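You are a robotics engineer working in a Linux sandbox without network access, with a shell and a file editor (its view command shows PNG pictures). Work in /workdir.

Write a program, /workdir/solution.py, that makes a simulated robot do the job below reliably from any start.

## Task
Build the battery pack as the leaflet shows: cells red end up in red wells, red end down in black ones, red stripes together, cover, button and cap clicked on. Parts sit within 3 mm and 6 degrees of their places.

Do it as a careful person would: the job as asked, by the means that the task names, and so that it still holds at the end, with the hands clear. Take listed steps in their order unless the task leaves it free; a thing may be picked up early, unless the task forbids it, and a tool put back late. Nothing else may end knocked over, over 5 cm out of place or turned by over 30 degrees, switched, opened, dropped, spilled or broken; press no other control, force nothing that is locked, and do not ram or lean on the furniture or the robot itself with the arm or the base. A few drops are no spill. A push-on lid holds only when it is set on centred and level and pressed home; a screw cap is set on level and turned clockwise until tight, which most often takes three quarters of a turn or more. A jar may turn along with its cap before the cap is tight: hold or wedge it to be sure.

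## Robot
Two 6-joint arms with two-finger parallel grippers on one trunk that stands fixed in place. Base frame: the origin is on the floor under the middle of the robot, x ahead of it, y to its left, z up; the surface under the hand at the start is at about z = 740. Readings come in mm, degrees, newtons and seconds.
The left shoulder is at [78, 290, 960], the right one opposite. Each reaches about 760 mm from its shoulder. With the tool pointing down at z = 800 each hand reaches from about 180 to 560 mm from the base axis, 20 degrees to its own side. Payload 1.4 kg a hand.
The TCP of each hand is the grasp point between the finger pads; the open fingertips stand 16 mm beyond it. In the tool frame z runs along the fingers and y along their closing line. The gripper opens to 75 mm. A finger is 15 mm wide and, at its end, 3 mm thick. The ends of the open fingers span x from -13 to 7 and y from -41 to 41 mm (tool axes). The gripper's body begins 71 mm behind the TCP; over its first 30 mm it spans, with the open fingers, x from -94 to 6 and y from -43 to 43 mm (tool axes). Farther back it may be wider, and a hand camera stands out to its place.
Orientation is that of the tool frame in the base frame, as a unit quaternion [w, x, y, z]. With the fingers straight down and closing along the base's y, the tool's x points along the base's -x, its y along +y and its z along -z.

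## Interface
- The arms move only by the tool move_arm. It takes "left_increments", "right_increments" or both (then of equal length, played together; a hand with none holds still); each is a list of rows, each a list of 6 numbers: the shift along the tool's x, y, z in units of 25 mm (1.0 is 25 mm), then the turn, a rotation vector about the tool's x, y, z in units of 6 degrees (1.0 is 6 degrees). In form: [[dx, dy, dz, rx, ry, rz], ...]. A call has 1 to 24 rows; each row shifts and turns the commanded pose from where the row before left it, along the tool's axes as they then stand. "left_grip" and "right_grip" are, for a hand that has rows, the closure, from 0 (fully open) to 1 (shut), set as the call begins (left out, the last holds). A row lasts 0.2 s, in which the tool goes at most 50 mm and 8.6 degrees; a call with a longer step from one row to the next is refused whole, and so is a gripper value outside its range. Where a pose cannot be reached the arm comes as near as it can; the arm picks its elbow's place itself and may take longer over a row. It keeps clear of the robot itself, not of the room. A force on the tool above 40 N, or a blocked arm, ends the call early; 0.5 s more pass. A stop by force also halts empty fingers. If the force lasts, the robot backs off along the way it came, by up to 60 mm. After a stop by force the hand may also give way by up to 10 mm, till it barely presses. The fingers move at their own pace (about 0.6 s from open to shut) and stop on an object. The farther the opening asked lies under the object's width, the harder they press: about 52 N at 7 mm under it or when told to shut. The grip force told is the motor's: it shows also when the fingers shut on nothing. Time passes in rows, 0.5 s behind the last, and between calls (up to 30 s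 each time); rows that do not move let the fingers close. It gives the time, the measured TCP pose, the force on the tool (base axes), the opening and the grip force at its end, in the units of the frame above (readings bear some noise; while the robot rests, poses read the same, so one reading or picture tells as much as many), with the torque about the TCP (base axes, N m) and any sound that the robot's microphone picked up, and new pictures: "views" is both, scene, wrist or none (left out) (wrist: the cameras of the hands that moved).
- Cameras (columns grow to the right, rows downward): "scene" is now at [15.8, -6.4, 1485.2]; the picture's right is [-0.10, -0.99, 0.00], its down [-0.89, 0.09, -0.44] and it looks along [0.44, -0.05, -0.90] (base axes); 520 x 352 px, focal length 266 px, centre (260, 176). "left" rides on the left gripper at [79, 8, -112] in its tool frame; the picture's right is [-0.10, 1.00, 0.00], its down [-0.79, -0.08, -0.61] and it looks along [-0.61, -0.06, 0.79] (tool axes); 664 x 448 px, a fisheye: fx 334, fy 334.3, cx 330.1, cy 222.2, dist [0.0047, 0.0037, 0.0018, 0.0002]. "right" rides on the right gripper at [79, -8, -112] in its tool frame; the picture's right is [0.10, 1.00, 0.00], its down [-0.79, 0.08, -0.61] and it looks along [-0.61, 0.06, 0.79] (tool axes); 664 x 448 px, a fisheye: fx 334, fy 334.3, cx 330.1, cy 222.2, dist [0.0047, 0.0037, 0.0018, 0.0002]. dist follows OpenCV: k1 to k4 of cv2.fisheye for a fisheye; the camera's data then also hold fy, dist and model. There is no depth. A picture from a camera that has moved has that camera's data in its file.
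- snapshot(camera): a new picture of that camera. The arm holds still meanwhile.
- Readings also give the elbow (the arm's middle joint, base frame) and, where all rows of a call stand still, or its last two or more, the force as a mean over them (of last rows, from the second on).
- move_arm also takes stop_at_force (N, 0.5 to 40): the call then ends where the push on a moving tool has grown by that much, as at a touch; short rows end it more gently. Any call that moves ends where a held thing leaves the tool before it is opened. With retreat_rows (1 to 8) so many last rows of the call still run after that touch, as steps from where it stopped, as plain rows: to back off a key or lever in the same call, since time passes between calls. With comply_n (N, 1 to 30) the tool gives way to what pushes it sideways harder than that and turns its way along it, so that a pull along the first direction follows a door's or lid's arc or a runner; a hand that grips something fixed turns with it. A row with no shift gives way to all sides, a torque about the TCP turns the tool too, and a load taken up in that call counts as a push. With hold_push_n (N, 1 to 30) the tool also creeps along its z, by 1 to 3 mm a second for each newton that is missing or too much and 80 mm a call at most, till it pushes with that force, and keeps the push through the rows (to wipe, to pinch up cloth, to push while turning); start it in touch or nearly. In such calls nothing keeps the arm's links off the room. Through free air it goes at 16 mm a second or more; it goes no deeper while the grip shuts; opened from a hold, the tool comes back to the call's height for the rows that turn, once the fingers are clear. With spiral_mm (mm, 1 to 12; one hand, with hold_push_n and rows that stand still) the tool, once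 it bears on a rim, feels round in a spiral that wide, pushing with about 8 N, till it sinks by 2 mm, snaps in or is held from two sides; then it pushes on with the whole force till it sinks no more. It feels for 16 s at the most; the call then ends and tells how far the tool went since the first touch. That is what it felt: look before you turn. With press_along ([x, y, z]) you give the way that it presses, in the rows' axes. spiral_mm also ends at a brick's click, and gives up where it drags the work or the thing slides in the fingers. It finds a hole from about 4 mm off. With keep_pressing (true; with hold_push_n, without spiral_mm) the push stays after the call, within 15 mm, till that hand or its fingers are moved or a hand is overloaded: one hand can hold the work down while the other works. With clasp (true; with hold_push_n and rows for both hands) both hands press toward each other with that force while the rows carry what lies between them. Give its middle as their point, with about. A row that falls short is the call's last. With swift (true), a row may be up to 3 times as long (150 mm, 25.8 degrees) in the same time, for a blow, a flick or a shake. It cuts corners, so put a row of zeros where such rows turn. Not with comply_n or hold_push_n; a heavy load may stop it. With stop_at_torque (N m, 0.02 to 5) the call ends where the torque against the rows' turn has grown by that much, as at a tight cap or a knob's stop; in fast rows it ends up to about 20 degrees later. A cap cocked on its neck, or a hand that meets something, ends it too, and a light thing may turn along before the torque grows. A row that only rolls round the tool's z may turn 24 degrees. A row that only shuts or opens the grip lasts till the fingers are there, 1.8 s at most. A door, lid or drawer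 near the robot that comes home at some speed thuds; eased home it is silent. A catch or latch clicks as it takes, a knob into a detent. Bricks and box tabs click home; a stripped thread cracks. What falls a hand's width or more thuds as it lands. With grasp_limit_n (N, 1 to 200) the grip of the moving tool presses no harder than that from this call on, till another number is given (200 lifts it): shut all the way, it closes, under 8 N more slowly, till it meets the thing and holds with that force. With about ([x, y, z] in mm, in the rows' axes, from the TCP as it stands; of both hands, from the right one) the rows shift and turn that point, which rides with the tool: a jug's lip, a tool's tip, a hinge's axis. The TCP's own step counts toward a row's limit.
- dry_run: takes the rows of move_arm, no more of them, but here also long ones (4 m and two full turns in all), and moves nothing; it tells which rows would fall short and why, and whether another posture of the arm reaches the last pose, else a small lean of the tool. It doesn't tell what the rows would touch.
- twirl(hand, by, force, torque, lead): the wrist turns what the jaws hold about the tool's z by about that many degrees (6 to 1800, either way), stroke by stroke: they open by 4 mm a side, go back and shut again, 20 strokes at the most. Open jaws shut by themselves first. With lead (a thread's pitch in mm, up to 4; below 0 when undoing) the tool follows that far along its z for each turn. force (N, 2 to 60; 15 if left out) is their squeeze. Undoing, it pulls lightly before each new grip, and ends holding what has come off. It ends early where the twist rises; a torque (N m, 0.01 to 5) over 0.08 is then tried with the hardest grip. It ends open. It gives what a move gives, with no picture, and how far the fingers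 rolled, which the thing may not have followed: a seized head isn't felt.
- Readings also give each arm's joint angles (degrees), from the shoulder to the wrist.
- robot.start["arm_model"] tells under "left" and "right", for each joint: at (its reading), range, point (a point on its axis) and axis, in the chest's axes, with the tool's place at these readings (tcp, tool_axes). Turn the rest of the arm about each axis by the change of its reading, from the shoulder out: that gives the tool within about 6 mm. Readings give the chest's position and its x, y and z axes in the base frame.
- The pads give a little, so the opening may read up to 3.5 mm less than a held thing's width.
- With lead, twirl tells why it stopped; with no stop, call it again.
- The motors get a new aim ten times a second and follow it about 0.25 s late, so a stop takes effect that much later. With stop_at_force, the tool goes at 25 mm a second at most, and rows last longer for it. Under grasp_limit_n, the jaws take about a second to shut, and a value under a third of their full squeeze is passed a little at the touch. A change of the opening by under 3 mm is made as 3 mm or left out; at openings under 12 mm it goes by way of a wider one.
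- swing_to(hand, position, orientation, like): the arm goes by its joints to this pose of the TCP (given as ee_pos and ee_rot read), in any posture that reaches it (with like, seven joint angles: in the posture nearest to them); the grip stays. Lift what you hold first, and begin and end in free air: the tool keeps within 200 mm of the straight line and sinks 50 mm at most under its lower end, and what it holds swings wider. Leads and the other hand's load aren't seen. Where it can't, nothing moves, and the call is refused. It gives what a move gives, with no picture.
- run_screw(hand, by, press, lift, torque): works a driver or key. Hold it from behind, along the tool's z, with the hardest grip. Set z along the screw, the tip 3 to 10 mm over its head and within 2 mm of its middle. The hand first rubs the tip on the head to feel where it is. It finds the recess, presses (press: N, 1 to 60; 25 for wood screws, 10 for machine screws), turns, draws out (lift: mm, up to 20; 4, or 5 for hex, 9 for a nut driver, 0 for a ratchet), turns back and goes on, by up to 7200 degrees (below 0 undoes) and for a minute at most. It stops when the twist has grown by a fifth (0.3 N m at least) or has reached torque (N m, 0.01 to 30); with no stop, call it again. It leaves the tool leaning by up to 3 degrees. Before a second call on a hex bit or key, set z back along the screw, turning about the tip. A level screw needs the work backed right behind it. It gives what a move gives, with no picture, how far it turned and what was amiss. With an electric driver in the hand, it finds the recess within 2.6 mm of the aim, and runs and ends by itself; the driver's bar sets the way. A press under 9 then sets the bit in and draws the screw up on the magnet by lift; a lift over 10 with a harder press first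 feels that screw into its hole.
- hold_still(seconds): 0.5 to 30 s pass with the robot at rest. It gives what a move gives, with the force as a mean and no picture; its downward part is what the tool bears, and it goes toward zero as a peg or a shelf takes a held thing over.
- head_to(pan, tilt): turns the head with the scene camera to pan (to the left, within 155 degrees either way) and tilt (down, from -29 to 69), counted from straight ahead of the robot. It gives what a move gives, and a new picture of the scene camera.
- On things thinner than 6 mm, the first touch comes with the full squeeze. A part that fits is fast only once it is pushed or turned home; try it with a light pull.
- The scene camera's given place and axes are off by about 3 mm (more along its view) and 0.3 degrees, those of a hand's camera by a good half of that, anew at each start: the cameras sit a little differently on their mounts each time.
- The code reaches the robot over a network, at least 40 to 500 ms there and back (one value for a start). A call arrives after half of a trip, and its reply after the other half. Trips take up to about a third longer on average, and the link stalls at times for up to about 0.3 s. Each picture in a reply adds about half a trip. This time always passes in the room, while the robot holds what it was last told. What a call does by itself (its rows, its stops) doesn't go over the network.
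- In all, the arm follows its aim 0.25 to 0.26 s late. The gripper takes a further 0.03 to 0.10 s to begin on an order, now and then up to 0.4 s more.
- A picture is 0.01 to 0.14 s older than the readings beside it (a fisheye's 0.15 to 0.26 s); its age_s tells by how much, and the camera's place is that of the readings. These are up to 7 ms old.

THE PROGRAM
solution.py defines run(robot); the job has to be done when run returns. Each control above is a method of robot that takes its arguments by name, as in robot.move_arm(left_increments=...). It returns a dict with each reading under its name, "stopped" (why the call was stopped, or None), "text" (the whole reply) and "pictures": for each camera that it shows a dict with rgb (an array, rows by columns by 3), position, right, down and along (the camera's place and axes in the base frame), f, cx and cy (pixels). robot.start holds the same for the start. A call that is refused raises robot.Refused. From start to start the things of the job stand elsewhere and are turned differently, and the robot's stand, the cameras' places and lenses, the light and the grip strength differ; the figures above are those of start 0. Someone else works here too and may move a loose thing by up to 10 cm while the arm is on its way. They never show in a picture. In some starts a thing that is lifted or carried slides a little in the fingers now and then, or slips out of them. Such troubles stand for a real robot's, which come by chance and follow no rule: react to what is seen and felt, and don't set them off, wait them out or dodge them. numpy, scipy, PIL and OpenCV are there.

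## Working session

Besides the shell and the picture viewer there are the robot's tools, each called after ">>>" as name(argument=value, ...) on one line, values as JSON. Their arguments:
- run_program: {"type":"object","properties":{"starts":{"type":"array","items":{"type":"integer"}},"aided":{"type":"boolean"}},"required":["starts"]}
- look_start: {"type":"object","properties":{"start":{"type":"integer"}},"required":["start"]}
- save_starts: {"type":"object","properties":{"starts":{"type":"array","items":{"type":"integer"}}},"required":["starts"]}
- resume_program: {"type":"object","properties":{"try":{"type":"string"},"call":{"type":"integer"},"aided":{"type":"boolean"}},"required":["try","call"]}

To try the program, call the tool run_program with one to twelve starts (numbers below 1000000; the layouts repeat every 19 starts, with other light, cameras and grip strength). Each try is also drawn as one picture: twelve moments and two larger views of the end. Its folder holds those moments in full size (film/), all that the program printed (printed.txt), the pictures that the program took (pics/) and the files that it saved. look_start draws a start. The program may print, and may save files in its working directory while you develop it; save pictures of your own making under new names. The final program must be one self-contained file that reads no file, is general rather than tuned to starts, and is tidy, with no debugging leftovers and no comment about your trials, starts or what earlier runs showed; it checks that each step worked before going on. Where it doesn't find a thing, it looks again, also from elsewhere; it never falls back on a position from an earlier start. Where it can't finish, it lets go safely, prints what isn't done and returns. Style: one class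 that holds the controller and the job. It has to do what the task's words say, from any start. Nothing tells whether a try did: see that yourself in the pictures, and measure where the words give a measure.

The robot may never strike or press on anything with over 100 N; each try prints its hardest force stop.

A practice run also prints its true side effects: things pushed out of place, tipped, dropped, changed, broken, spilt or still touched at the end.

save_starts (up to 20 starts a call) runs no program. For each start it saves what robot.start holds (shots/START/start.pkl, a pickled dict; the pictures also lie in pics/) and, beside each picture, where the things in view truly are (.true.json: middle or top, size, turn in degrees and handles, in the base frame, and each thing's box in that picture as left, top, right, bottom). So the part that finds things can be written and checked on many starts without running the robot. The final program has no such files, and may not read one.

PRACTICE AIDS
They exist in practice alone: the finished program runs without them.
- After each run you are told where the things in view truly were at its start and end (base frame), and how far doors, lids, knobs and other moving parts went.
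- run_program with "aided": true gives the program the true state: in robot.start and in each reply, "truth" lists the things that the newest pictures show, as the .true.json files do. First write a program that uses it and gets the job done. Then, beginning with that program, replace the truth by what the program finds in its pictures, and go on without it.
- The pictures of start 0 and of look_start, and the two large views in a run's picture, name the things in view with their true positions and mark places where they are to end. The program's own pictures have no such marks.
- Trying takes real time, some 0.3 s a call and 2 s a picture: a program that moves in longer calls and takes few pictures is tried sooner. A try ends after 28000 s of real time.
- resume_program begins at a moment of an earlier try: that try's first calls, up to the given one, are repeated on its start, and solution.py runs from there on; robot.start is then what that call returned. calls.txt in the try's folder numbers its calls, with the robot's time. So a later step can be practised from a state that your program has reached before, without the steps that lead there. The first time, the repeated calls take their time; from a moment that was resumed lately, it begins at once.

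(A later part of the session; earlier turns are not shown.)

```bash
cd /workdir; cat src/a_geom.py src/b_solid.py src/c_parts.py
```

```text
"""Builds the battery pack of the leaflet with two arms and their hand cameras.

Every part is a small solid model. Pictures are matched to these models by colour and by edges, which gives
the true pose of the hand, of the part to take, of the part in the fingers and of the pack built so far.
A planner picks the hand, the grasp and any stops on the way for a new grip; after each placing a picture
tells whether the part sits. Lengths are in mm, angles in degrees, poses are 4 x 4 matrices in the base frame.
"""
import cv2
import numpy as np
from scipy.spatial import ConvexHull
from scipy.spatial.transform import Rotation


class Record:
    """A bundle of named values."""

    def __init__(self, **values):
        vars(self).update(values)


# ---------------------------------------------------------------- poses (single, or arrays of them)

UP = np.array([0.0, 0.0, 1.0])


def pose(position=(0, 0, 0), rotation=np.eye(3)):
    T = np.zeros(np.broadcast_shapes(np.shape(position)[:-1], np.shape(rotation)[:-2]) + (4, 4))
    T[..., :3, :3], T[..., :3, 3], T[..., 3, 3] = rotation, position, 1
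    return T


def shift(x=0.0, y=0.0, z=0.0):
    return pose(np.stack(np.broadcast_arrays(x, y, z), -1))


def turn(axis, angle):
    i, j = {"x": (1, 2), "y": (2, 0), "z": (0, 1)}[axis]
    T = pose(np.zeros(np.shape(angle) + (3,)))
    T[..., i, i] = T[..., j, j] = np.cos(np.radians(angle))
    T[..., j, i] = np.sin(np.radians(angle))
    T[..., i, j] = -T[..., j, i]
    return T


def inv(T):
    back = np.swapaxes(T[..., :3, :3], -1, -2)
    return pose(-(back @ T[..., :3, 3:])[..., 0], back)


def apply(T, points):
    points = np.asarray(points, float)
    return points @ np.swapaxes(T[..., :3, :3], -1, -2) + (T[..., None, :3, 3] if points.ndim > 1 else T[..., :3, 3])


def length(v):
    return np.linalg.norm(v, axis=-1)


def unit(v):
    return v / (length(v)[..., None] + 1e-12)


def angle_between(a, b):
    return np.degrees(np.arccos(np.clip((unit(a) * unit(b)).sum(-1), -1, 1)))


def heading(v):
    return np.degrees(np.arctan2(v[..., 1], v[..., 0]))


def moved(T, twist):
    """T shifted by a twist's first three numbers and turned about its own origin by the rest, in base axes."""
    twist = np.asarray(twist, float)
    turned = Rotation.from_rotvec(np.radians(twist[..., 3:])).as_matrix() @ T[..., :3, :3]
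    return pose(T[..., :3, 3] + twist[..., :3], turned)


def twist_between(A, B):
    """The twist that takes pose A to pose B."""
    turned = Rotation.from_matrix(B[..., :3, :3] @ np.swapaxes(A[..., :3, :3], -1, -2)).as_rotvec()
    return np.concatenate([B[..., :3, 3] - A[..., :3, 3], np.degrees(turned)], -1)


def line_between(A, B, step, turn_step=6.0):
    """Poses from just after A to B, evenly spaced."""
    twist = twist_between(A, B)
    count = int(np.ceil(max(length(twist[:3]) / step, length(twist[3:]) / turn_step, 1e-6)))
    return moved(A, np.outer(np.arange(1, count + 1) / count, twist))


def spread(*sigmas, axes=np.eye(4), lever=(0, 0, 0)):
    """The covariance of a twist whose sigmas are given along the axes of a pose, felt at the end of a lever."""
    both = np.kron(np.eye(2), axes[:3, :3])
    both[:3, 3:] = np.radians(np.cross(axes[:3, :3].T, lever).T)
    return both @ np.diag(np.square(np.array(sigmas, float))) @ both.T


# ---------------------------------------------------------------- solid models

SIDE_LIGHT = np.array([0.58, 0.54, 0.45])  # on an upright face, as a share of the light on a level one


def rect(long, wide, radius=0.0, at=(0, 0)):
    """A rectangle's outline, anticlockwise, with rounded corners if a radius is given."""
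    angles = np.radians([0, 22.5, 45, 67.5, 90] if radius else [0])
    return np.array([(at[0] + sx * (long / 2 - radius) + radius * np.cos(a + k * np.pi / 2),
                      at[1] + sy * (wide / 2 - radius) + radius * np.sin(a + k * np.pi / 2))
                     for k, (sx, sy) in enumerate([(1, 1), (-1, 1), (-1, -1), (1, -1)]) for a in angles])


def disc(diameter, at=(0, 0), sides=20):
    angles = np.arange(sides) * 2 * np.pi / sides
    return np.c_[np.cos(angles), np.sin(angles)] * diameter / (1 + np.cos(np.pi / sides)) + at


def loft(low, high, colour, holes=(), shiny=False):
    """The convex solid between two outlines of equally many points, less its convex holes."""
    n, corners = len(low), np.vstack([low, high])
    middle = corners.mean(0)
    low_next, high_next = np.roll(low, -1, 0), np.roll(high, -1, 0)
    normals = np.vstack([np.cross(high_next - low, high - low_next),
                         np.cross(low - middle, low_next - middle).sum(0),
                         np.cross(high - middle, high_next - middle).sum(0)])
    on_face = np.vstack([low, low[0], high[0]])
    normals = unit(normals) * np.sign(((on_face - middle) * normals).sum(1))[:, None]
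    side = np.arange(n)
    return Record(normals=normals, offsets=(corners @ normals.T).max(0), corners=corners, middle=middle,
                  radius=np.linalg.norm(corners - middle, axis=1).max(), colour=np.array(colour, float),
                  holes=holes, shiny=shiny, painted=False,
                  starts=np.vstack([low, high, low]), ends=np.vstack([low_next, high_next, high]),
                  faces=np.c_[np.r_[side, side, side], np.r_[[n] * n, [n + 1] * n, (side - 1) % n]])


def prism(outline, z0, z1, colour, holes=(), shiny=False, frame=np.eye(4)):
    low, high = (apply(frame, np.c_[outline, np.full(len(outline), z)]) for z in (z0, z1))
    return loft(low, high, colour, holes, shiny)


def patch(outline, z, colour, shiny=False, frame=np.eye(4)):
    """A mark painted on a face."""
    mark = prism(outline, z - 0.05, z + 0.05, colour, shiny=shiny, frame=frame)
    top = slice(len(outline), 2 * len(outline))
    mark.starts, mark.ends, mark.faces, mark.painted = mark.starts[top], mark.ends[top], mark.faces[top], True
    return mark


def side_patches(outline, half_width, colour):
    """The same mark on both long sides; the outline is given in x and z."""
    return [patch(outline * [1, s], half_width, colour, frame=turn("x", 90 * s)) for s in (1, -1)]


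def model(solids, step=2.0, **facts):
    """A rigid thing made of solids, with points strung along all their edges."""
    columns = []
    for solid in solids:
        for piece in (solid, *solid.holes):
            along = piece.ends - piece.starts
            counts = np.ceil(np.linalg.norm(along, axis=1) / step - 0.377).astype(int)
            edge = np.repeat(np.arange(len(counts)), counts)
            share = np.concatenate([(np.arange(n) + 0.5) / max(n, 1) for n in counts])
            columns.append((piece.starts[edge] + along[edge] * share[:, None], unit(along)[edge],
                            piece.normals[piece.faces[edge]], np.full(len(edge), piece is not solid)))
    points, tangents, normals, hollow = (np.concatenate(c) for c in zip(*columns))
    corners = np.vstack([s.corners for s in solids])
    low, high = corners.min(0), corners.max(0)
    return Record(solids=solids, points=points, tangents=tangents, normals=normals, hollow=hollow,
                  corners=corners, low=low, high=high, middle=(low + high) / 2,
                  radius=np.linalg.norm(high - low) / 2, **facts)


def near_ray(origin, rays, middle, radius):
    way = middle - origin
    reach = way @ way - radius ** 2
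    return np.flatnonzero(rays @ way > np.sqrt(reach)) if reach > 0 else np.arange(len(rays))


def crossing(solid, origin, rays):
    """Where rays enter and leave a convex solid, and by which faces."""
    slope = rays @ solid.normals.T
    slope[slope == 0] = 1e-12
    t = (solid.offsets - solid.normals @ origin) / slope
    entering, leaving = np.where(slope < 0, t, -np.inf), np.where(slope > 0, t, np.inf)
    face_in, face_out, rows = entering.argmax(1), leaving.argmin(1), np.arange(len(rays))
    return entering[rows, face_in], leaving[rows, face_out], face_in, face_out


def cast(things, origin, rays, favoured=0):
    """What the rays meet first: its distance, index among the things, shaded colour and shine.

    The first so many things are favoured: they show even where they sink a little into the others.
    """
    n = len(rays)
    hit = Record(depth=np.full(n, np.inf), thing=np.full(n, -1), colour=np.full((n, 3), 90.0),
                 shiny=np.zeros(n, bool))
    for index, thing in enumerate(things):
        near = near_ray(origin, rays, apply(thing.pose, thing.model.middle), thing.model.radius)
        if not len(near):
            continue
        start, local = apply(inv(thing.pose), origin), rays[near] @ thing.pose[:3, :3]
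        slack = 4.0 * (index >= favoured) * (hit.thing >= 0) * (hit.thing < favoured)
        for solid in thing.model.solids:
            k = near_ray(start, local, solid.middle, solid.radius)
            if not len(k):
                continue
            t, end, face, _ = crossing(solid, start, local[k])
            keep = (t < end) & (t > 0) & (t < hit.depth[near[k]])
            k, t, end = k[keep], t[keep], end[keep]
            normal, colour = solid.normals[face[keep]], np.tile(solid.colour, (len(k), 1))
            for hole in solid.holes:
                h = near_ray(start, local[k], hole.middle, hole.radius)
                t0, t1, _, face = crossing(hole, start, local[k[h]])
                inside = (t0 <= t[h] + 0.5) & (t[h] < t1) & (t0 < t1)
                h = h[inside]
                t[h], normal[h], colour[h] = t1[inside], -hole.normals[face[inside]], hole.colour
            keep = (t < end) & (t < hit.depth[near[k]] - slack[near[k]])
            k = near[k[keep]]
            sky = np.clip(normal[keep] @ thing.pose[2, :3], -0.3, 1)[:, None]
            hit.depth[k], hit.thing[k], hit.shiny[k] = t[keep], index, solid.shiny
            hit.colour[k] = colour[keep] * (sky + (1 - sky) * SIDE_LIGHT)
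    return hit


# ---------------------------------------------------------------- the things on the bench
# A part's frame has its origin in the middle of its foot and x along the pack, with the red end at -x.

BOARD, TABLE, OAK, PAPER = (215, 195, 150), (118, 93, 68), (186, 146, 95), (225, 218, 200)
SLATE, BLACK, WHITE, WELL, DARK = (80, 85, 92), (57, 57, 56), (232, 228, 208), (122, 108, 104), (20, 20, 20)
RED, GREEN, LACQUER, STRIPE, TEAL = (215, 78, 64), (100, 150, 93), (62, 132, 77), (225, 92, 78), (50, 90, 90)
COPPER, YELLOW, ORANGE, STEEL, LABEL = (155, 88, 44), (215, 175, 45), (238, 128, 50), (175, 175, 175), (200, 175, 115)
TAB = (130, 55, 30)

BOARD_SIZE, BOARD_MIDDLE, BOARD_HEIGHT = (800, 290), (0, -30), 12
RACK_HOLES = [(-240 + 50 * i, -75 + 27 * j) for i in range(-2, 3) for j in (-1, 1)]
PITCH = 21.5
WELLS = [(PITCH * i, PITCH * j / 2, i % 2 == 0) for j in (1, -1) for i in range(-2, 3)]  # x, y, whether it is red
PINS = ((-32.2, -21), (52.5, 21))

GROUND = model([prism(rect(1200, 785, at=(60, 162)), -50, -BOARD_HEIGHT, TABLE)], step=1000)
BENCH = model([prism(rect(*BOARD_SIZE, at=BOARD_MIDDLE), -BOARD_HEIGHT, 0, BOARD),
               prism(rect(140.3, 76.1, 10.6), 0, 6.8, OAK, [prism(rect(122, 57.8, 3), 0.2, 6.81, DARK)]),
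               prism(rect(236, 88, at=(-240, -75)), 0, 17.8, OAK,
                     [prism(disc(19.8, at, 12), 0.5, 17.81, (100, 75, 45)) for at in RACK_HOLES])], step=5)
FIXTURES = model([*BENCH.solids[1:], prism(rect(112, 49, at=(165, -115)), 0, 9, OAK)], step=1000)
LEAFLET = model([prism(rect(297, 420, at=(148.5, 0)), -3, 0, PAPER, frame=turn("y", -60))], step=8)
SURROUNDINGS = model([prism(rect(100, 2000, at=(720, 0)), -50, 900, STEEL),  # the walls to the right and behind
                      prism(rect(2000, 100, at=(0, 610)), -50, 900, STEEL),
                      loft(np.c_[disc(216, (542, 138), 10), np.full(10, -12)],  # a heap of cloth
                           np.c_[disc(130, (545, 135), 10), np.full(10, 120)], TEAL)], step=1000)
STAND = model([prism(rect(3000, 3000), -50, -BOARD_HEIGHT - 0.5, STEEL)], step=1000)
FLOORS = (GROUND, BENCH, STAND)
TRAY = model([prism(rect(119.5, 55.2, 3.8), 0, 14.2, SLATE, [prism(rect(112.1, 47.7, 2), 3.3, 14.21, SLATE)]),
              *side_patches(rect(12.3, 9.4, at=(-49.8, 9.5)), 27.6, RED)])
CRADLE = model([prism(rect(112.3, 48.1, 4), 0, 24.6, WHITE,
                      [prism(disc(18.3, (x, y)), 3, 24.61, WELL) for x, y, _ in WELLS]),
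                *(mark for x, _, red in WELLS[:5]
                  for mark in side_patches(rect(16, 8.5, at=(x, 20.2)), 24.05, RED if red else BLACK))])
CELL = model([prism(disc(18), 0, 58, GREEN), prism(disc(18), 58, 65, RED), patch(disc(7.2, sides=12), 65, STEEL, True),
              patch(disc(14, sides=12), 0, STEEL, True, turn("x", 180))], step=1.3)
CARRIER = model([prism(rect(112, 47.6, 3.3), 0, 10.7, BLACK),
                 prism(rect(107, 42.3), 10.7, 13.3, BLACK, [prism(rect(104, 39.3), 10.6, 13.31, BLACK)]),
                 patch(rect(2, 35.6, at=(-55, 0)), 13.3, RED), *side_patches(rect(12.3, 10.6, at=(-46, 5.4)), 23.8, RED),
                 *(patch(disc(8.5, (x, y), 12), 10.7, STEEL) for x, y, _ in WELLS),
                 *(prism(disc(5.2, (x, s * y), 8), 10.7, 24.7, BLACK) for x, y in PINS for s in (-1, 1)),
                 *(prism(disc(3, at, 6), 24.7, 28.7, BLACK) for at in PINS)])
NARROW_BAR, WIDE_BAR = (model([prism(rect(size, 36.4), 0, 0.6, COPPER, shiny=True),
                               prism(rect(13.7, 1.2), 0.6, 12.6, TAB, shiny=True)], step=1.3) for size in (16.1, 37.5))
CIRCUIT = model([prism(rect(111.8, 48.9), 0, 1.2, LACQUER, [prism(disc(3.8, at, 10), -0.01, 1.21, DARK) for at in PINS], True),
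                 prism(rect(25.3, 25.4, at=(-11, 0)), 1.2, 17.4, BLACK), patch(rect(10.2, 38.3, at=(-48.8, 0)), 1.2, STRIPE),
                 *(patch(rect(20.2, 1.8, at=(-11, y)), 17.4, LABEL) for y in (-9, -3, 3, 9)),
                 *(prism(rect(a, b, at=(x, y)), 1.2, 1.7, BLACK) for a, b, x, y in (
                     (6, 12, -35, 4), (10, 10, 16, 8), (8, 6, 16, -10), (8, 6, 32, -9), (12, 4, 34, 9), (4, 14, 45, 0)))])
COVER = model([prism(rect(120.1, 57, 4), 0, 79, SLATE, [prism(rect(116, 53), -0.01, 79.01, DARK)]),
               prism(rect(120, 56.8), 79, 81, SLATE, [prism(rect(29, 29, at=(-11, 0)), 78.99, 81.01, DARK)]),
               *(prism(rect(77.4, 5.8, at=(-17.1, y)), 81, 85.6, BLACK) for y in (-23, 23)),
               prism(rect(21.6, 30.9, 3, (42.4, 0)), 81, 86, BLACK, [prism(rect(17.1, 24.7, 1, (42.4, 0)), 80.9, 86.01, BLACK)]),
               *side_patches(rect(12.3, 78.2, at=(-50.1, 39.1)), 28.5, RED),
               *side_patches(rect(62, 15.3, at=(8, 41.6)), 28.5, LABEL)])
CAP = model([prism(rect(34, 34, 3.3), 0, 12.7, YELLOW)], step=1.3)
BUTTON = model([prism(rect(16.1, 23.9, 2.2), 0, 15.5, ORANGE)], step=1.0)

# The hand, in the tool frame. A finger's sections: z, front and back in x, thickness.
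FINGER_SECTIONS = ((15.1, 6.2, -5.9, 2.7), (-11.4, 6.1, -25.8, 7.5), (-50.5, 6.2, -48.1, 23.6), (-66, 6.2, -56, 23.6))


def finger(side):
    cuts = [np.array([(front, 0, z), (front, side * thick, z), (back, side * thick, z), (back, 0, z)])
            for z, front, back, thick in FINGER_SECTIONS]
    return model([loft(a, b, BLACK) for a, b in zip(cuts, cuts[1:])], step=1.0)


FINGERS = {side: finger(side) for side in (-1, 1)}
PALM = model([prism(rect(110, 140, at=(-44, 0)), -130, -61, BLACK)], step=100)


def thing(shape, T, **facts):
    return Record(model=shape, pose=T, **facts)


def hand_things(tool, opening):
    return [thing(FINGERS[s], tool @ shift(y=s * opening / 2)) for s in (-1, 1)] + [thing(PALM, tool)]
```

```bash
cd /workdir; cat src/d_vision.py src/e_arm.py
```

```text
# ---------------------------------------------------------------- pictures

def make_view(picture, camera_pose=None):
    """A picture with its lens and camera pose; x of that pose is right, y down, z ahead."""
    given = Rotation.from_matrix(np.array([picture["right"], picture["down"], picture["along"]]).T)
    given = pose(picture["position"], given.as_matrix())
    fisheye = picture.get("model") == "fisheye"
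    return Record(rgb=np.asarray(picture["rgb"], np.uint8), given=given,
                  pose=given if camera_pose is None else camera_pose, gain=np.ones(3, np.float32),
                  focal=np.array([picture["f"], picture.get("fy", picture["f"])]),
                  centre=np.array([picture["cx"], picture["cy"]]) - PIXEL_OFFSET[fisheye],
                  dist=np.array(picture["dist"]) if fisheye else None, blockers=[])


PIXEL_OFFSET = {True: 0.0, False: 0.5}


def lens_factor(view, theta):
    k, t2 = view.dist, theta * theta
    return 1 + t2 * (k[0] + t2 * (k[1] + t2 * (k[2] + t2 * k[3])))


def project(view, points):
    p = (points - view.pose[:3, 3]) @ view.pose[:3, :3]
    if view.dist is None:
        scale = 1 / np.maximum(p[..., 2], 1.0)
    else:
        r = np.hypot(p[..., 0], p[..., 1]) + 1e-9
        theta = np.arctan2(r, p[..., 2])
        scale = theta * lens_factor(view, np.minimum(theta, 1.5)) / r
    return p[..., :2] * scale[..., None] * view.focal + view.centre


def rays_through(view, pixels):
    p = (pixels - view.centre) / view.focal
    if view.dist is None:
        return unit(np.c_[p, np.ones(len(p))]) @ view.pose[:3, :3].T
    theta = r = np.hypot(p[:, 0], p[:, 1]) + 1e-9
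    for _ in range(4):
        theta = r / lens_factor(view, theta)
    return np.c_[p * (np.sin(theta) / r)[:, None], np.cos(theta)] @ view.pose[:3, :3].T


def in_picture(view, pixels, border=3):
    height, width = view.rgb.shape[:2]
    inside = ((pixels > border) & (pixels < [width - 1 - border, height - 1 - border])).all(-1)
    return inside & (np.linalg.norm(pixels - view.centre, axis=-1) < 1.06 * view.focal[0]
                     if view.dist is not None else True)


def sample(image, pixels):
    """The image's values at pixels given as an array of two axes."""
    pixels = pixels.astype(np.float32)
    return cv2.remap(image, pixels[..., 0], pixels[..., 1], cv2.INTER_LINEAR, borderMode=cv2.BORDER_REPLICATE)


def smoothed(view, sigma):
    return cv2.GaussianBlur(view.rgb.astype(np.float32), (0, 0), sigma) * view.gain


def expected_edges(view, targets, others, most=900):
    """The edges of the targets that this view should show, with the change of colour across each."""
    eye, parts = view.pose[:3, 3], []
    for index, thing in enumerate(targets):
        m = thing.model
        facing = np.einsum("nij,nj->ni", m.normals, unit(apply(inv(thing.pose), eye) - m.points)) > 0
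        sharp = (m.normals[:, 0] * m.normals[:, 1]).sum(1) < 0.7
        k = np.flatnonzero((facing[:, 0] != facing[:, 1]) & (sharp | ~m.hollow) | sharp & (facing[:, 0] | m.hollow))
        parts.append((apply(thing.pose, m.points[k]), m.tangents[k] @ thing.pose[:3, :3].T, np.full(len(k), index), k))
    points, tangents, owner, number = (np.concatenate(c) for c in zip(*parts))
    pixels = project(view, points)
    along = project(view, points + 0.1 * tangents) - pixels
    along_share = np.linalg.norm(along, axis=1) * np.linalg.norm(points - eye, axis=1) / (0.1 * view.focal[0])
    k = np.flatnonzero(in_picture(view, pixels) & (along_share > 0.2))
    if len(k) > 3 * most:
        k = np.sort(np.random.default_rng(0).choice(k, 3 * most, replace=False))
    points, pixels, owner, number, across = points[k], pixels[k], owner[k], number[k], unit(along[k])[:, ::-1] * [1, -1]
    things = [*targets, *others, *view.blockers]
    offsets = np.array([-1.5, -0.1, 0.1, 1.5])[:, None, None]
    hit = cast(things, eye, rays_through(view, (pixels + offsets * across).reshape(-1, 2)), len(targets))
    depth, met, colour = hit.depth.reshape(4, -1), hit.thing.reshape(4, -1), hit.colour.reshape(4, -1, 3)
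    gap = depth - np.linalg.norm(points - eye, axis=1)
    own = ((met[1:3] == owner) & (abs(gap[1:3]) < 1.0 + depth[1:3].clip(0, 2000) / 250)).any(0)
    free = ((met == owner) | (gap > -4)).all(0)
    change, shiny = colour[3] - colour[0], hit.shiny.reshape(4, -1)[[0, 3]].any(0)
    contrast = np.linalg.norm(change, axis=1) / (np.linalg.norm(colour[3] + colour[0], axis=1) / 2 + 60)
    is_edge = np.linalg.norm(colour[2] - colour[1], axis=1) > 0.4 * np.linalg.norm(change, axis=1)
    k = np.flatnonzero(own & free & is_edge & (contrast > 0.09))
    return Record(points=points[k], pixels=pixels[k], across=across[k], change=unit(change[k]), shiny=shiny[k],
                  contrast=contrast[k], owner=owner[k], number=number[k], view=view)


def edge_motion(edges, pivot):
    """How the edges' pixels move with a twist of their things about the pivot."""
    view, arm = edges.view, edges.points - pivot
    by_shift = np.stack([project(view, edges.points + 0.01 * e) - edges.pixels for e in np.eye(3)], -1) / 0.01
    return np.concatenate([by_shift, np.radians(np.cross(arm[:, None], by_shift))], -1)


def edge_strength(edges, slope, brightness):
    """How well colour slopes, one row for each edge point, agree with the expected change."""
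    size = np.linalg.norm(slope, axis=-1)
    agreed = np.maximum(np.einsum("nkc,nc->nk", slope, edges.change), 0.25 * size)
    return np.where(edges.shiny[:, None], size, agreed) / (brightness + 60)


def edge_candidates(edges, reach):
    """The three likeliest places of each edge point along its normal: offsets and weights."""
    steps = np.arange(-reach - 1, reach + 1.1, 0.5)
    image, along = smoothed(edges.view, 0.6), edges.across[:, None, ::-1] * [1, -1]
    line = edges.pixels[:, None] + steps[:, None] * edges.across[:, None]
    profile = sum(sample(image, line + s * along) for s in (-1, 0, 1)) / 3
    slope = (profile[:, 3:] - profile[:, :-3]) / 1.5
    score = edge_strength(edges, slope, np.linalg.norm(profile[:, 3:] + profile[:, :-3], axis=-1) / 2)
    raw = np.linalg.norm(slope, axis=-1)
    raw = np.where(edges.shiny[:, None], raw, np.maximum(np.einsum("nkc,nc->nk", slope, edges.change), 0.25 * raw))
    before, here, after = raw[:, :-2], raw[:, 1:-1], raw[:, 2:]
    peak = np.where((here > before) & (here >= after), score[:, 1:-1], 0)
    fine = 0.25 * (before - after) / np.minimum(before - 2 * here + after, -1e-6)
    best = np.argsort(-peak, 1)[:, :3]
    offset = np.take_along_axis(steps[2:-3] + 0.25 + fine, best, 1)
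    strength = np.take_along_axis(peak, best, 1)
    usual = 0.012 + 0.06 * np.minimum(edges.contrast, 1)[:, None]
    return offset, strength ** 2 / (strength ** 2 + usual ** 2)


def rough_twist(all_edges, motions, centre, cov, rounds=4, count=700):
    """The twist, drawn from the given spread, that lays most edges on slopes of their pictures."""
    rng, root = np.random.default_rng(0), np.linalg.cholesky(cov + 1e-9 * np.eye(6))
    best, width = np.zeros(6), 1.0
    wobble = np.sqrt(np.mean(np.concatenate([((m @ root) ** 2).sum((1, 2)) for m in motions])))
    for _ in range(rounds):
        draws = best + width * rng.standard_normal((count, 6)) * (np.arange(count) > 0)[:, None]
        score = -0.01 * (draws ** 2).sum(1) * sum(min(len(m), 250) for m in motions) / 6
        sigma = float(np.clip(wobble * width / 6, 1.0, 4.0))
        for edges, motion in zip(all_edges, motions):
            k = np.unique(np.linspace(0, len(motion) - 1, 250).astype(int))
            image = smoothed(edges.view, sigma)
            at = edges.pixels[k, None] + np.einsum("nij,kj->nki", motion[k], centre + draws @ root.T)
            a, b = (sample(image, at + s * sigma * edges.across[k, None]) for s in (-1, 1))
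            strength = edge_strength(Record(change=edges.change[k], shiny=edges.shiny[k]), b - a,
                                     np.linalg.norm(a + b, axis=-1) / 2)
            score += (strength / (strength + 0.04 + 0.25 * edges.contrast[k, None])).sum(0)
        best, width = draws[score.argmax()], width * 0.45
    return centre + root @ best


def fit_twist(find_edges, start, cov, sign=1, search=False, reaches=(5, 3)):
    """Refines a pose by edges. find_edges(pose) lists the edges expected in each view at that pose.

    sign is 1 for the pose of a thing and -1 for that of the camera. The result tells the pose, what the
    edges alone know of it (information), its covariance and the share of edge points that were met.
    """
    T, prior = start, np.linalg.inv(cov)
    fit = Record(pose=T, information=np.zeros((6, 6)), cov=cov, support=0.0, count=0)
    for reach in ((None,) if search else ()) + tuple(reaches):
        all_edges = [e for e in find_edges(T) if len(e.points) > 2]
        if not all_edges:
            return fit
        motions = [sign * edge_motion(e, T[:3, 3]) for e in all_edges]
        home = twist_between(T, start)
        if reach is None:
            T = moved(T, rough_twist(all_edges, motions, home, cov))
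            continue
        J = np.concatenate([np.einsum("nij,ni->nj", m, e.across) for e, m in zip(all_edges, motions)])
        offset, weight = (np.concatenate(c) for c in zip(*[edge_candidates(e, reach) for e in all_edges]))
        trust = np.concatenate([np.full(len(m), min(1, 60 / len(m)) / 0.5 ** 2) for m in motions])
        step = np.zeros(6)
        for sigma in np.geomspace(reach / 1.6, 0.7, 8):
            share = weight * np.exp(-0.5 * ((offset - (J @ step)[:, None]) / sigma) ** 2)
            total = share.sum(1)
            share = share / (total + 0.05)[:, None] * weight * trust[:, None]
            information = (J * share.sum(1)[:, None]).T @ J
            step = np.linalg.solve(information + prior, J.T @ (share * offset).sum(1) + prior @ home)
        T = moved(T, step)
        met = (weight * (abs(offset - (J @ step)[:, None]) < 1.2)).max(1)
        fit = Record(pose=T, information=information, cov=np.linalg.inv(information + prior),
                     support=float(met.mean()), count=len(met), met=met, edges=all_edges)
    return fit


def fit_things(things, views, others, cov, search=False, reaches=(5, 3)):
    """The pose of a thing, and of any that move with it, from views whose cameras are known."""
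    middle = things[0].pose @ pose(things[0].model.middle)

    def find_edges(T):
        trial = [thing(t.model, T @ inv(middle) @ t.pose) for t in things]
        return [expected_edges(v, trial, others) for v in views]

    fit = fit_twist(find_edges, middle, cov, 1, search, reaches)
    fit.pose = fit.pose @ pose(-things[0].model.middle)
    return fit


def from_elsewhere(view, T):
    """The view with another guess of its camera's pose. What blocks the view rides with the camera."""
    blockers = [thing(b.model, T @ inv(view.pose) @ b.pose) for b in view.blockers]
    return Record(**{**vars(view), "pose": T, "blockers": blockers})


def fit_camera(view, marks, others, cov, search=False, reaches=(5, 3)):
    """The pose of a camera from things whose poses are known."""
    return fit_twist(lambda T: [expected_edges(from_elsewhere(view, T), marks, others)], view.pose, cov, -1, search, reaches)


# ---------------------------------------------------------------- the arms

HANDS = ("left", "right")
SIDE = {"left": 1, "right": -1}
JOINT_RANGE = np.array([[-148, 173], [-88, 118], [24, 175], [-88, 88], [2, 178], [-118, 118]], float)
STIFFNESS = np.array([80.0, 80, 80, 10, 10, 10])  # N m for each radian by which a joint trails its command
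FRICTION = np.array([0.15, 0.35, 0.4, 0.4, 0.15, 0.2])  # degrees by which a moving joint trails
LINK_LOADS = ((1.3, (0, 0, 132)), (1.0, (-30, 0, 122)), (0.45, (0, 0, 37)), (0.35, (0, 0, 25)), (0.7, (9, 0, 76)))
SHOULDER, UPPER_ARM, FOREARM, WRIST, TOOL_OFFSET = (60, 300, 960), 264, (-60, 0, 245), 74, (44, 0, 166)
POINTING_DOWN = turn("y", 180)

# What a calibration holds: a twist of the shoulder, joint offsets, the sag of joints 2 to 5 for each N m,
# and a twist of the tool; with the values and the sigmas that are assumed before anything is measured.
UNCALIBRATED = np.r_[0, 0, -4, 0, -1, 0, np.zeros(6), 0.1, 0.1, 0.5, 0.5, np.zeros(6)]
CALIBRATION_SIGMA = np.r_[10, 5, 5, 0.5, 0.8, 0.1, [1.6] * 6, 0.08, 0.08, 0.4, 0.4, [0.6] * 3, [0.15] * 3]


def joint_frames(hand, q):
    """The frames of the six joints and of the tool."""
    s, q = SIDE[hand], np.moveaxis(np.asarray(q, float), -1, 0)
    links = (pose(np.multiply(SHOULDER, (1, s, 1))) @ turn("z", -s * q[0]), shift(20) @ turn("y", q[1]),
             shift(z=UPPER_ARM) @ turn("y", q[2]), pose(FOREARM) @ turn("y", q[3]),
             shift(z=WRIST) @ turn("x", -s * (q[4] - 90)), turn("z", -s * q[5]), pose(TOOL_OFFSET))
    frames = [links[0]]
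    for link in links[1:]:
        frames.append(frames[-1] @ link)
    return frames


def tool_at(hand, q):
    return joint_frames(hand, q)[-1]


def joints_for(hand, T):
    """The joint angles that put the tool at T; beyond the reach the elbow's angle falls out of its range."""
    s, R = SIDE[hand], T[..., :3, :3]
    w = T[..., :3, 3] - R @ TOOL_OFFSET - np.multiply(SHOULDER, (1, s, 1))
    swivel = heading(w)
    M = turn("z", -swivel)[..., :3, :3] @ R
    pitch = np.arctan2(M[..., 0, 2], M[..., 2, 2]) % (2 * np.pi)
    r, z = length(w[..., :2]) - 20 - WRIST * np.sin(pitch), w[..., 2] - WRIST * np.cos(pitch)
    fore = np.hypot(FOREARM[0], FOREARM[2])
    bend = np.arccos(np.clip((r * r + z * z - UPPER_ARM ** 2 - fore ** 2) / (2 * UPPER_ARM * fore), -1, 1))
    lift = np.arctan2(r, z) - np.arctan2(fore * np.sin(bend), UPPER_ARM + fore * np.cos(bend))
    elbow = bend + np.arctan2(-FOREARM[0], FOREARM[2])
    return np.degrees(np.stack([np.radians(-s * swivel), lift, elbow, pitch - lift - elbow,
                                np.pi / 2 + s * np.arcsin(np.clip(M[..., 1, 2], -1, 1)),
                                -s * np.arctan2(M[..., 1, 0], M[..., 1, 1])], -1))


def range_left(q):
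    return np.minimum(q - JOINT_RANGE[:, 0], JOINT_RANGE[:, 1] - q).min(-1)


def torques(hand, frames, point, force, joints=6):
    """What a force at a point asks of the first so many joints."""
    axes = zip((2, 1, 1, 1, 0, 2), (-SIDE[hand], 1, 1, 1, -SIDE[hand], -SIDE[hand]))
    return np.stack([(j < joints) * sign * (np.cross(point - F[..., :3, 3], force) * F[..., :3, axis]).sum(-1) / 1000
                     for j, (F, (axis, sign)) in enumerate(zip(frames, axes))], -1)


def joint_error(hand, calibration, true_q):
    frames = joint_frames(hand, true_q)
    load = sum(torques(hand, frames, apply(frames[j], centre), -9.81 * mass * UP, j + 1)
               for j, (mass, centre) in enumerate(LINK_LOADS, 1))
    return calibration[6:12] + np.r_[0, calibration[12:16], 0] * load


def shoulder_error(hand, calibration):
    shoulder = pose(np.multiply(SHOULDER, (1, SIDE[hand], 1)))
    return moved(shoulder, calibration[:6]) @ inv(shoulder)


def true_tool(hand, calibration, q):
    """Where the tool truly is when the joints read q."""
    true_q = q + joint_error(hand, calibration, q + joint_error(hand, calibration, q))
    return shoulder_error(hand, calibration) @ tool_at(hand, true_q) @ moved(np.eye(4), calibration[16:])


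def readings_for(hand, calibration, T):
    """What the joints read when the tool truly is at T."""
    true_q = joints_for(hand, inv(shoulder_error(hand, calibration)) @ T @ inv(moved(np.eye(4), calibration[16:])))
    q = true_q - joint_error(hand, calibration, true_q)
    q[..., 2] = np.where(true_q[..., 2] < JOINT_RANGE[2, 0] - 8, 0, q[..., 2])
    return q


def calibrate(hand, calibration, sightings, mount):
    """Fits a calibration to the camera poses that pictures gave. Returns it and its covariance."""
    prior = np.diag(CALIBRATION_SIGMA ** -2.0)
    q, seen, weight = (np.array([getattr(s, name) for s in sightings]) for name in ("q", "camera", "weight"))
    for _ in range(2):
        here = true_tool(hand, calibration, q) @ mount
        J, miss = camera_motion(hand, calibration, q, mount), twist_between(here, seen)
        surprise = np.einsum("ni,nij,nj->n", miss, weight, miss)
        weighted = np.swapaxes(J, 1, 2) @ weight / np.maximum(1, surprise / max(20, 3 * np.median(surprise)))[:, None, None]
        cov = np.linalg.inv(prior + (weighted @ J).sum(0))
        calibration = calibration + cov @ (np.einsum("nij,nj->i", weighted, miss) + prior @ (UNCALIBRATED - calibration))
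    return calibration, cov


def camera_motion(hand, calibration, q, mount):
    """How the camera's pose changes with each number of the calibration."""
    here = true_tool(hand, calibration, q) @ mount
    return np.stack([twist_between(here, true_tool(hand, calibration + 0.01 * e, q) @ mount) / 0.01
                     for e in np.eye(len(calibration))], -1)
```

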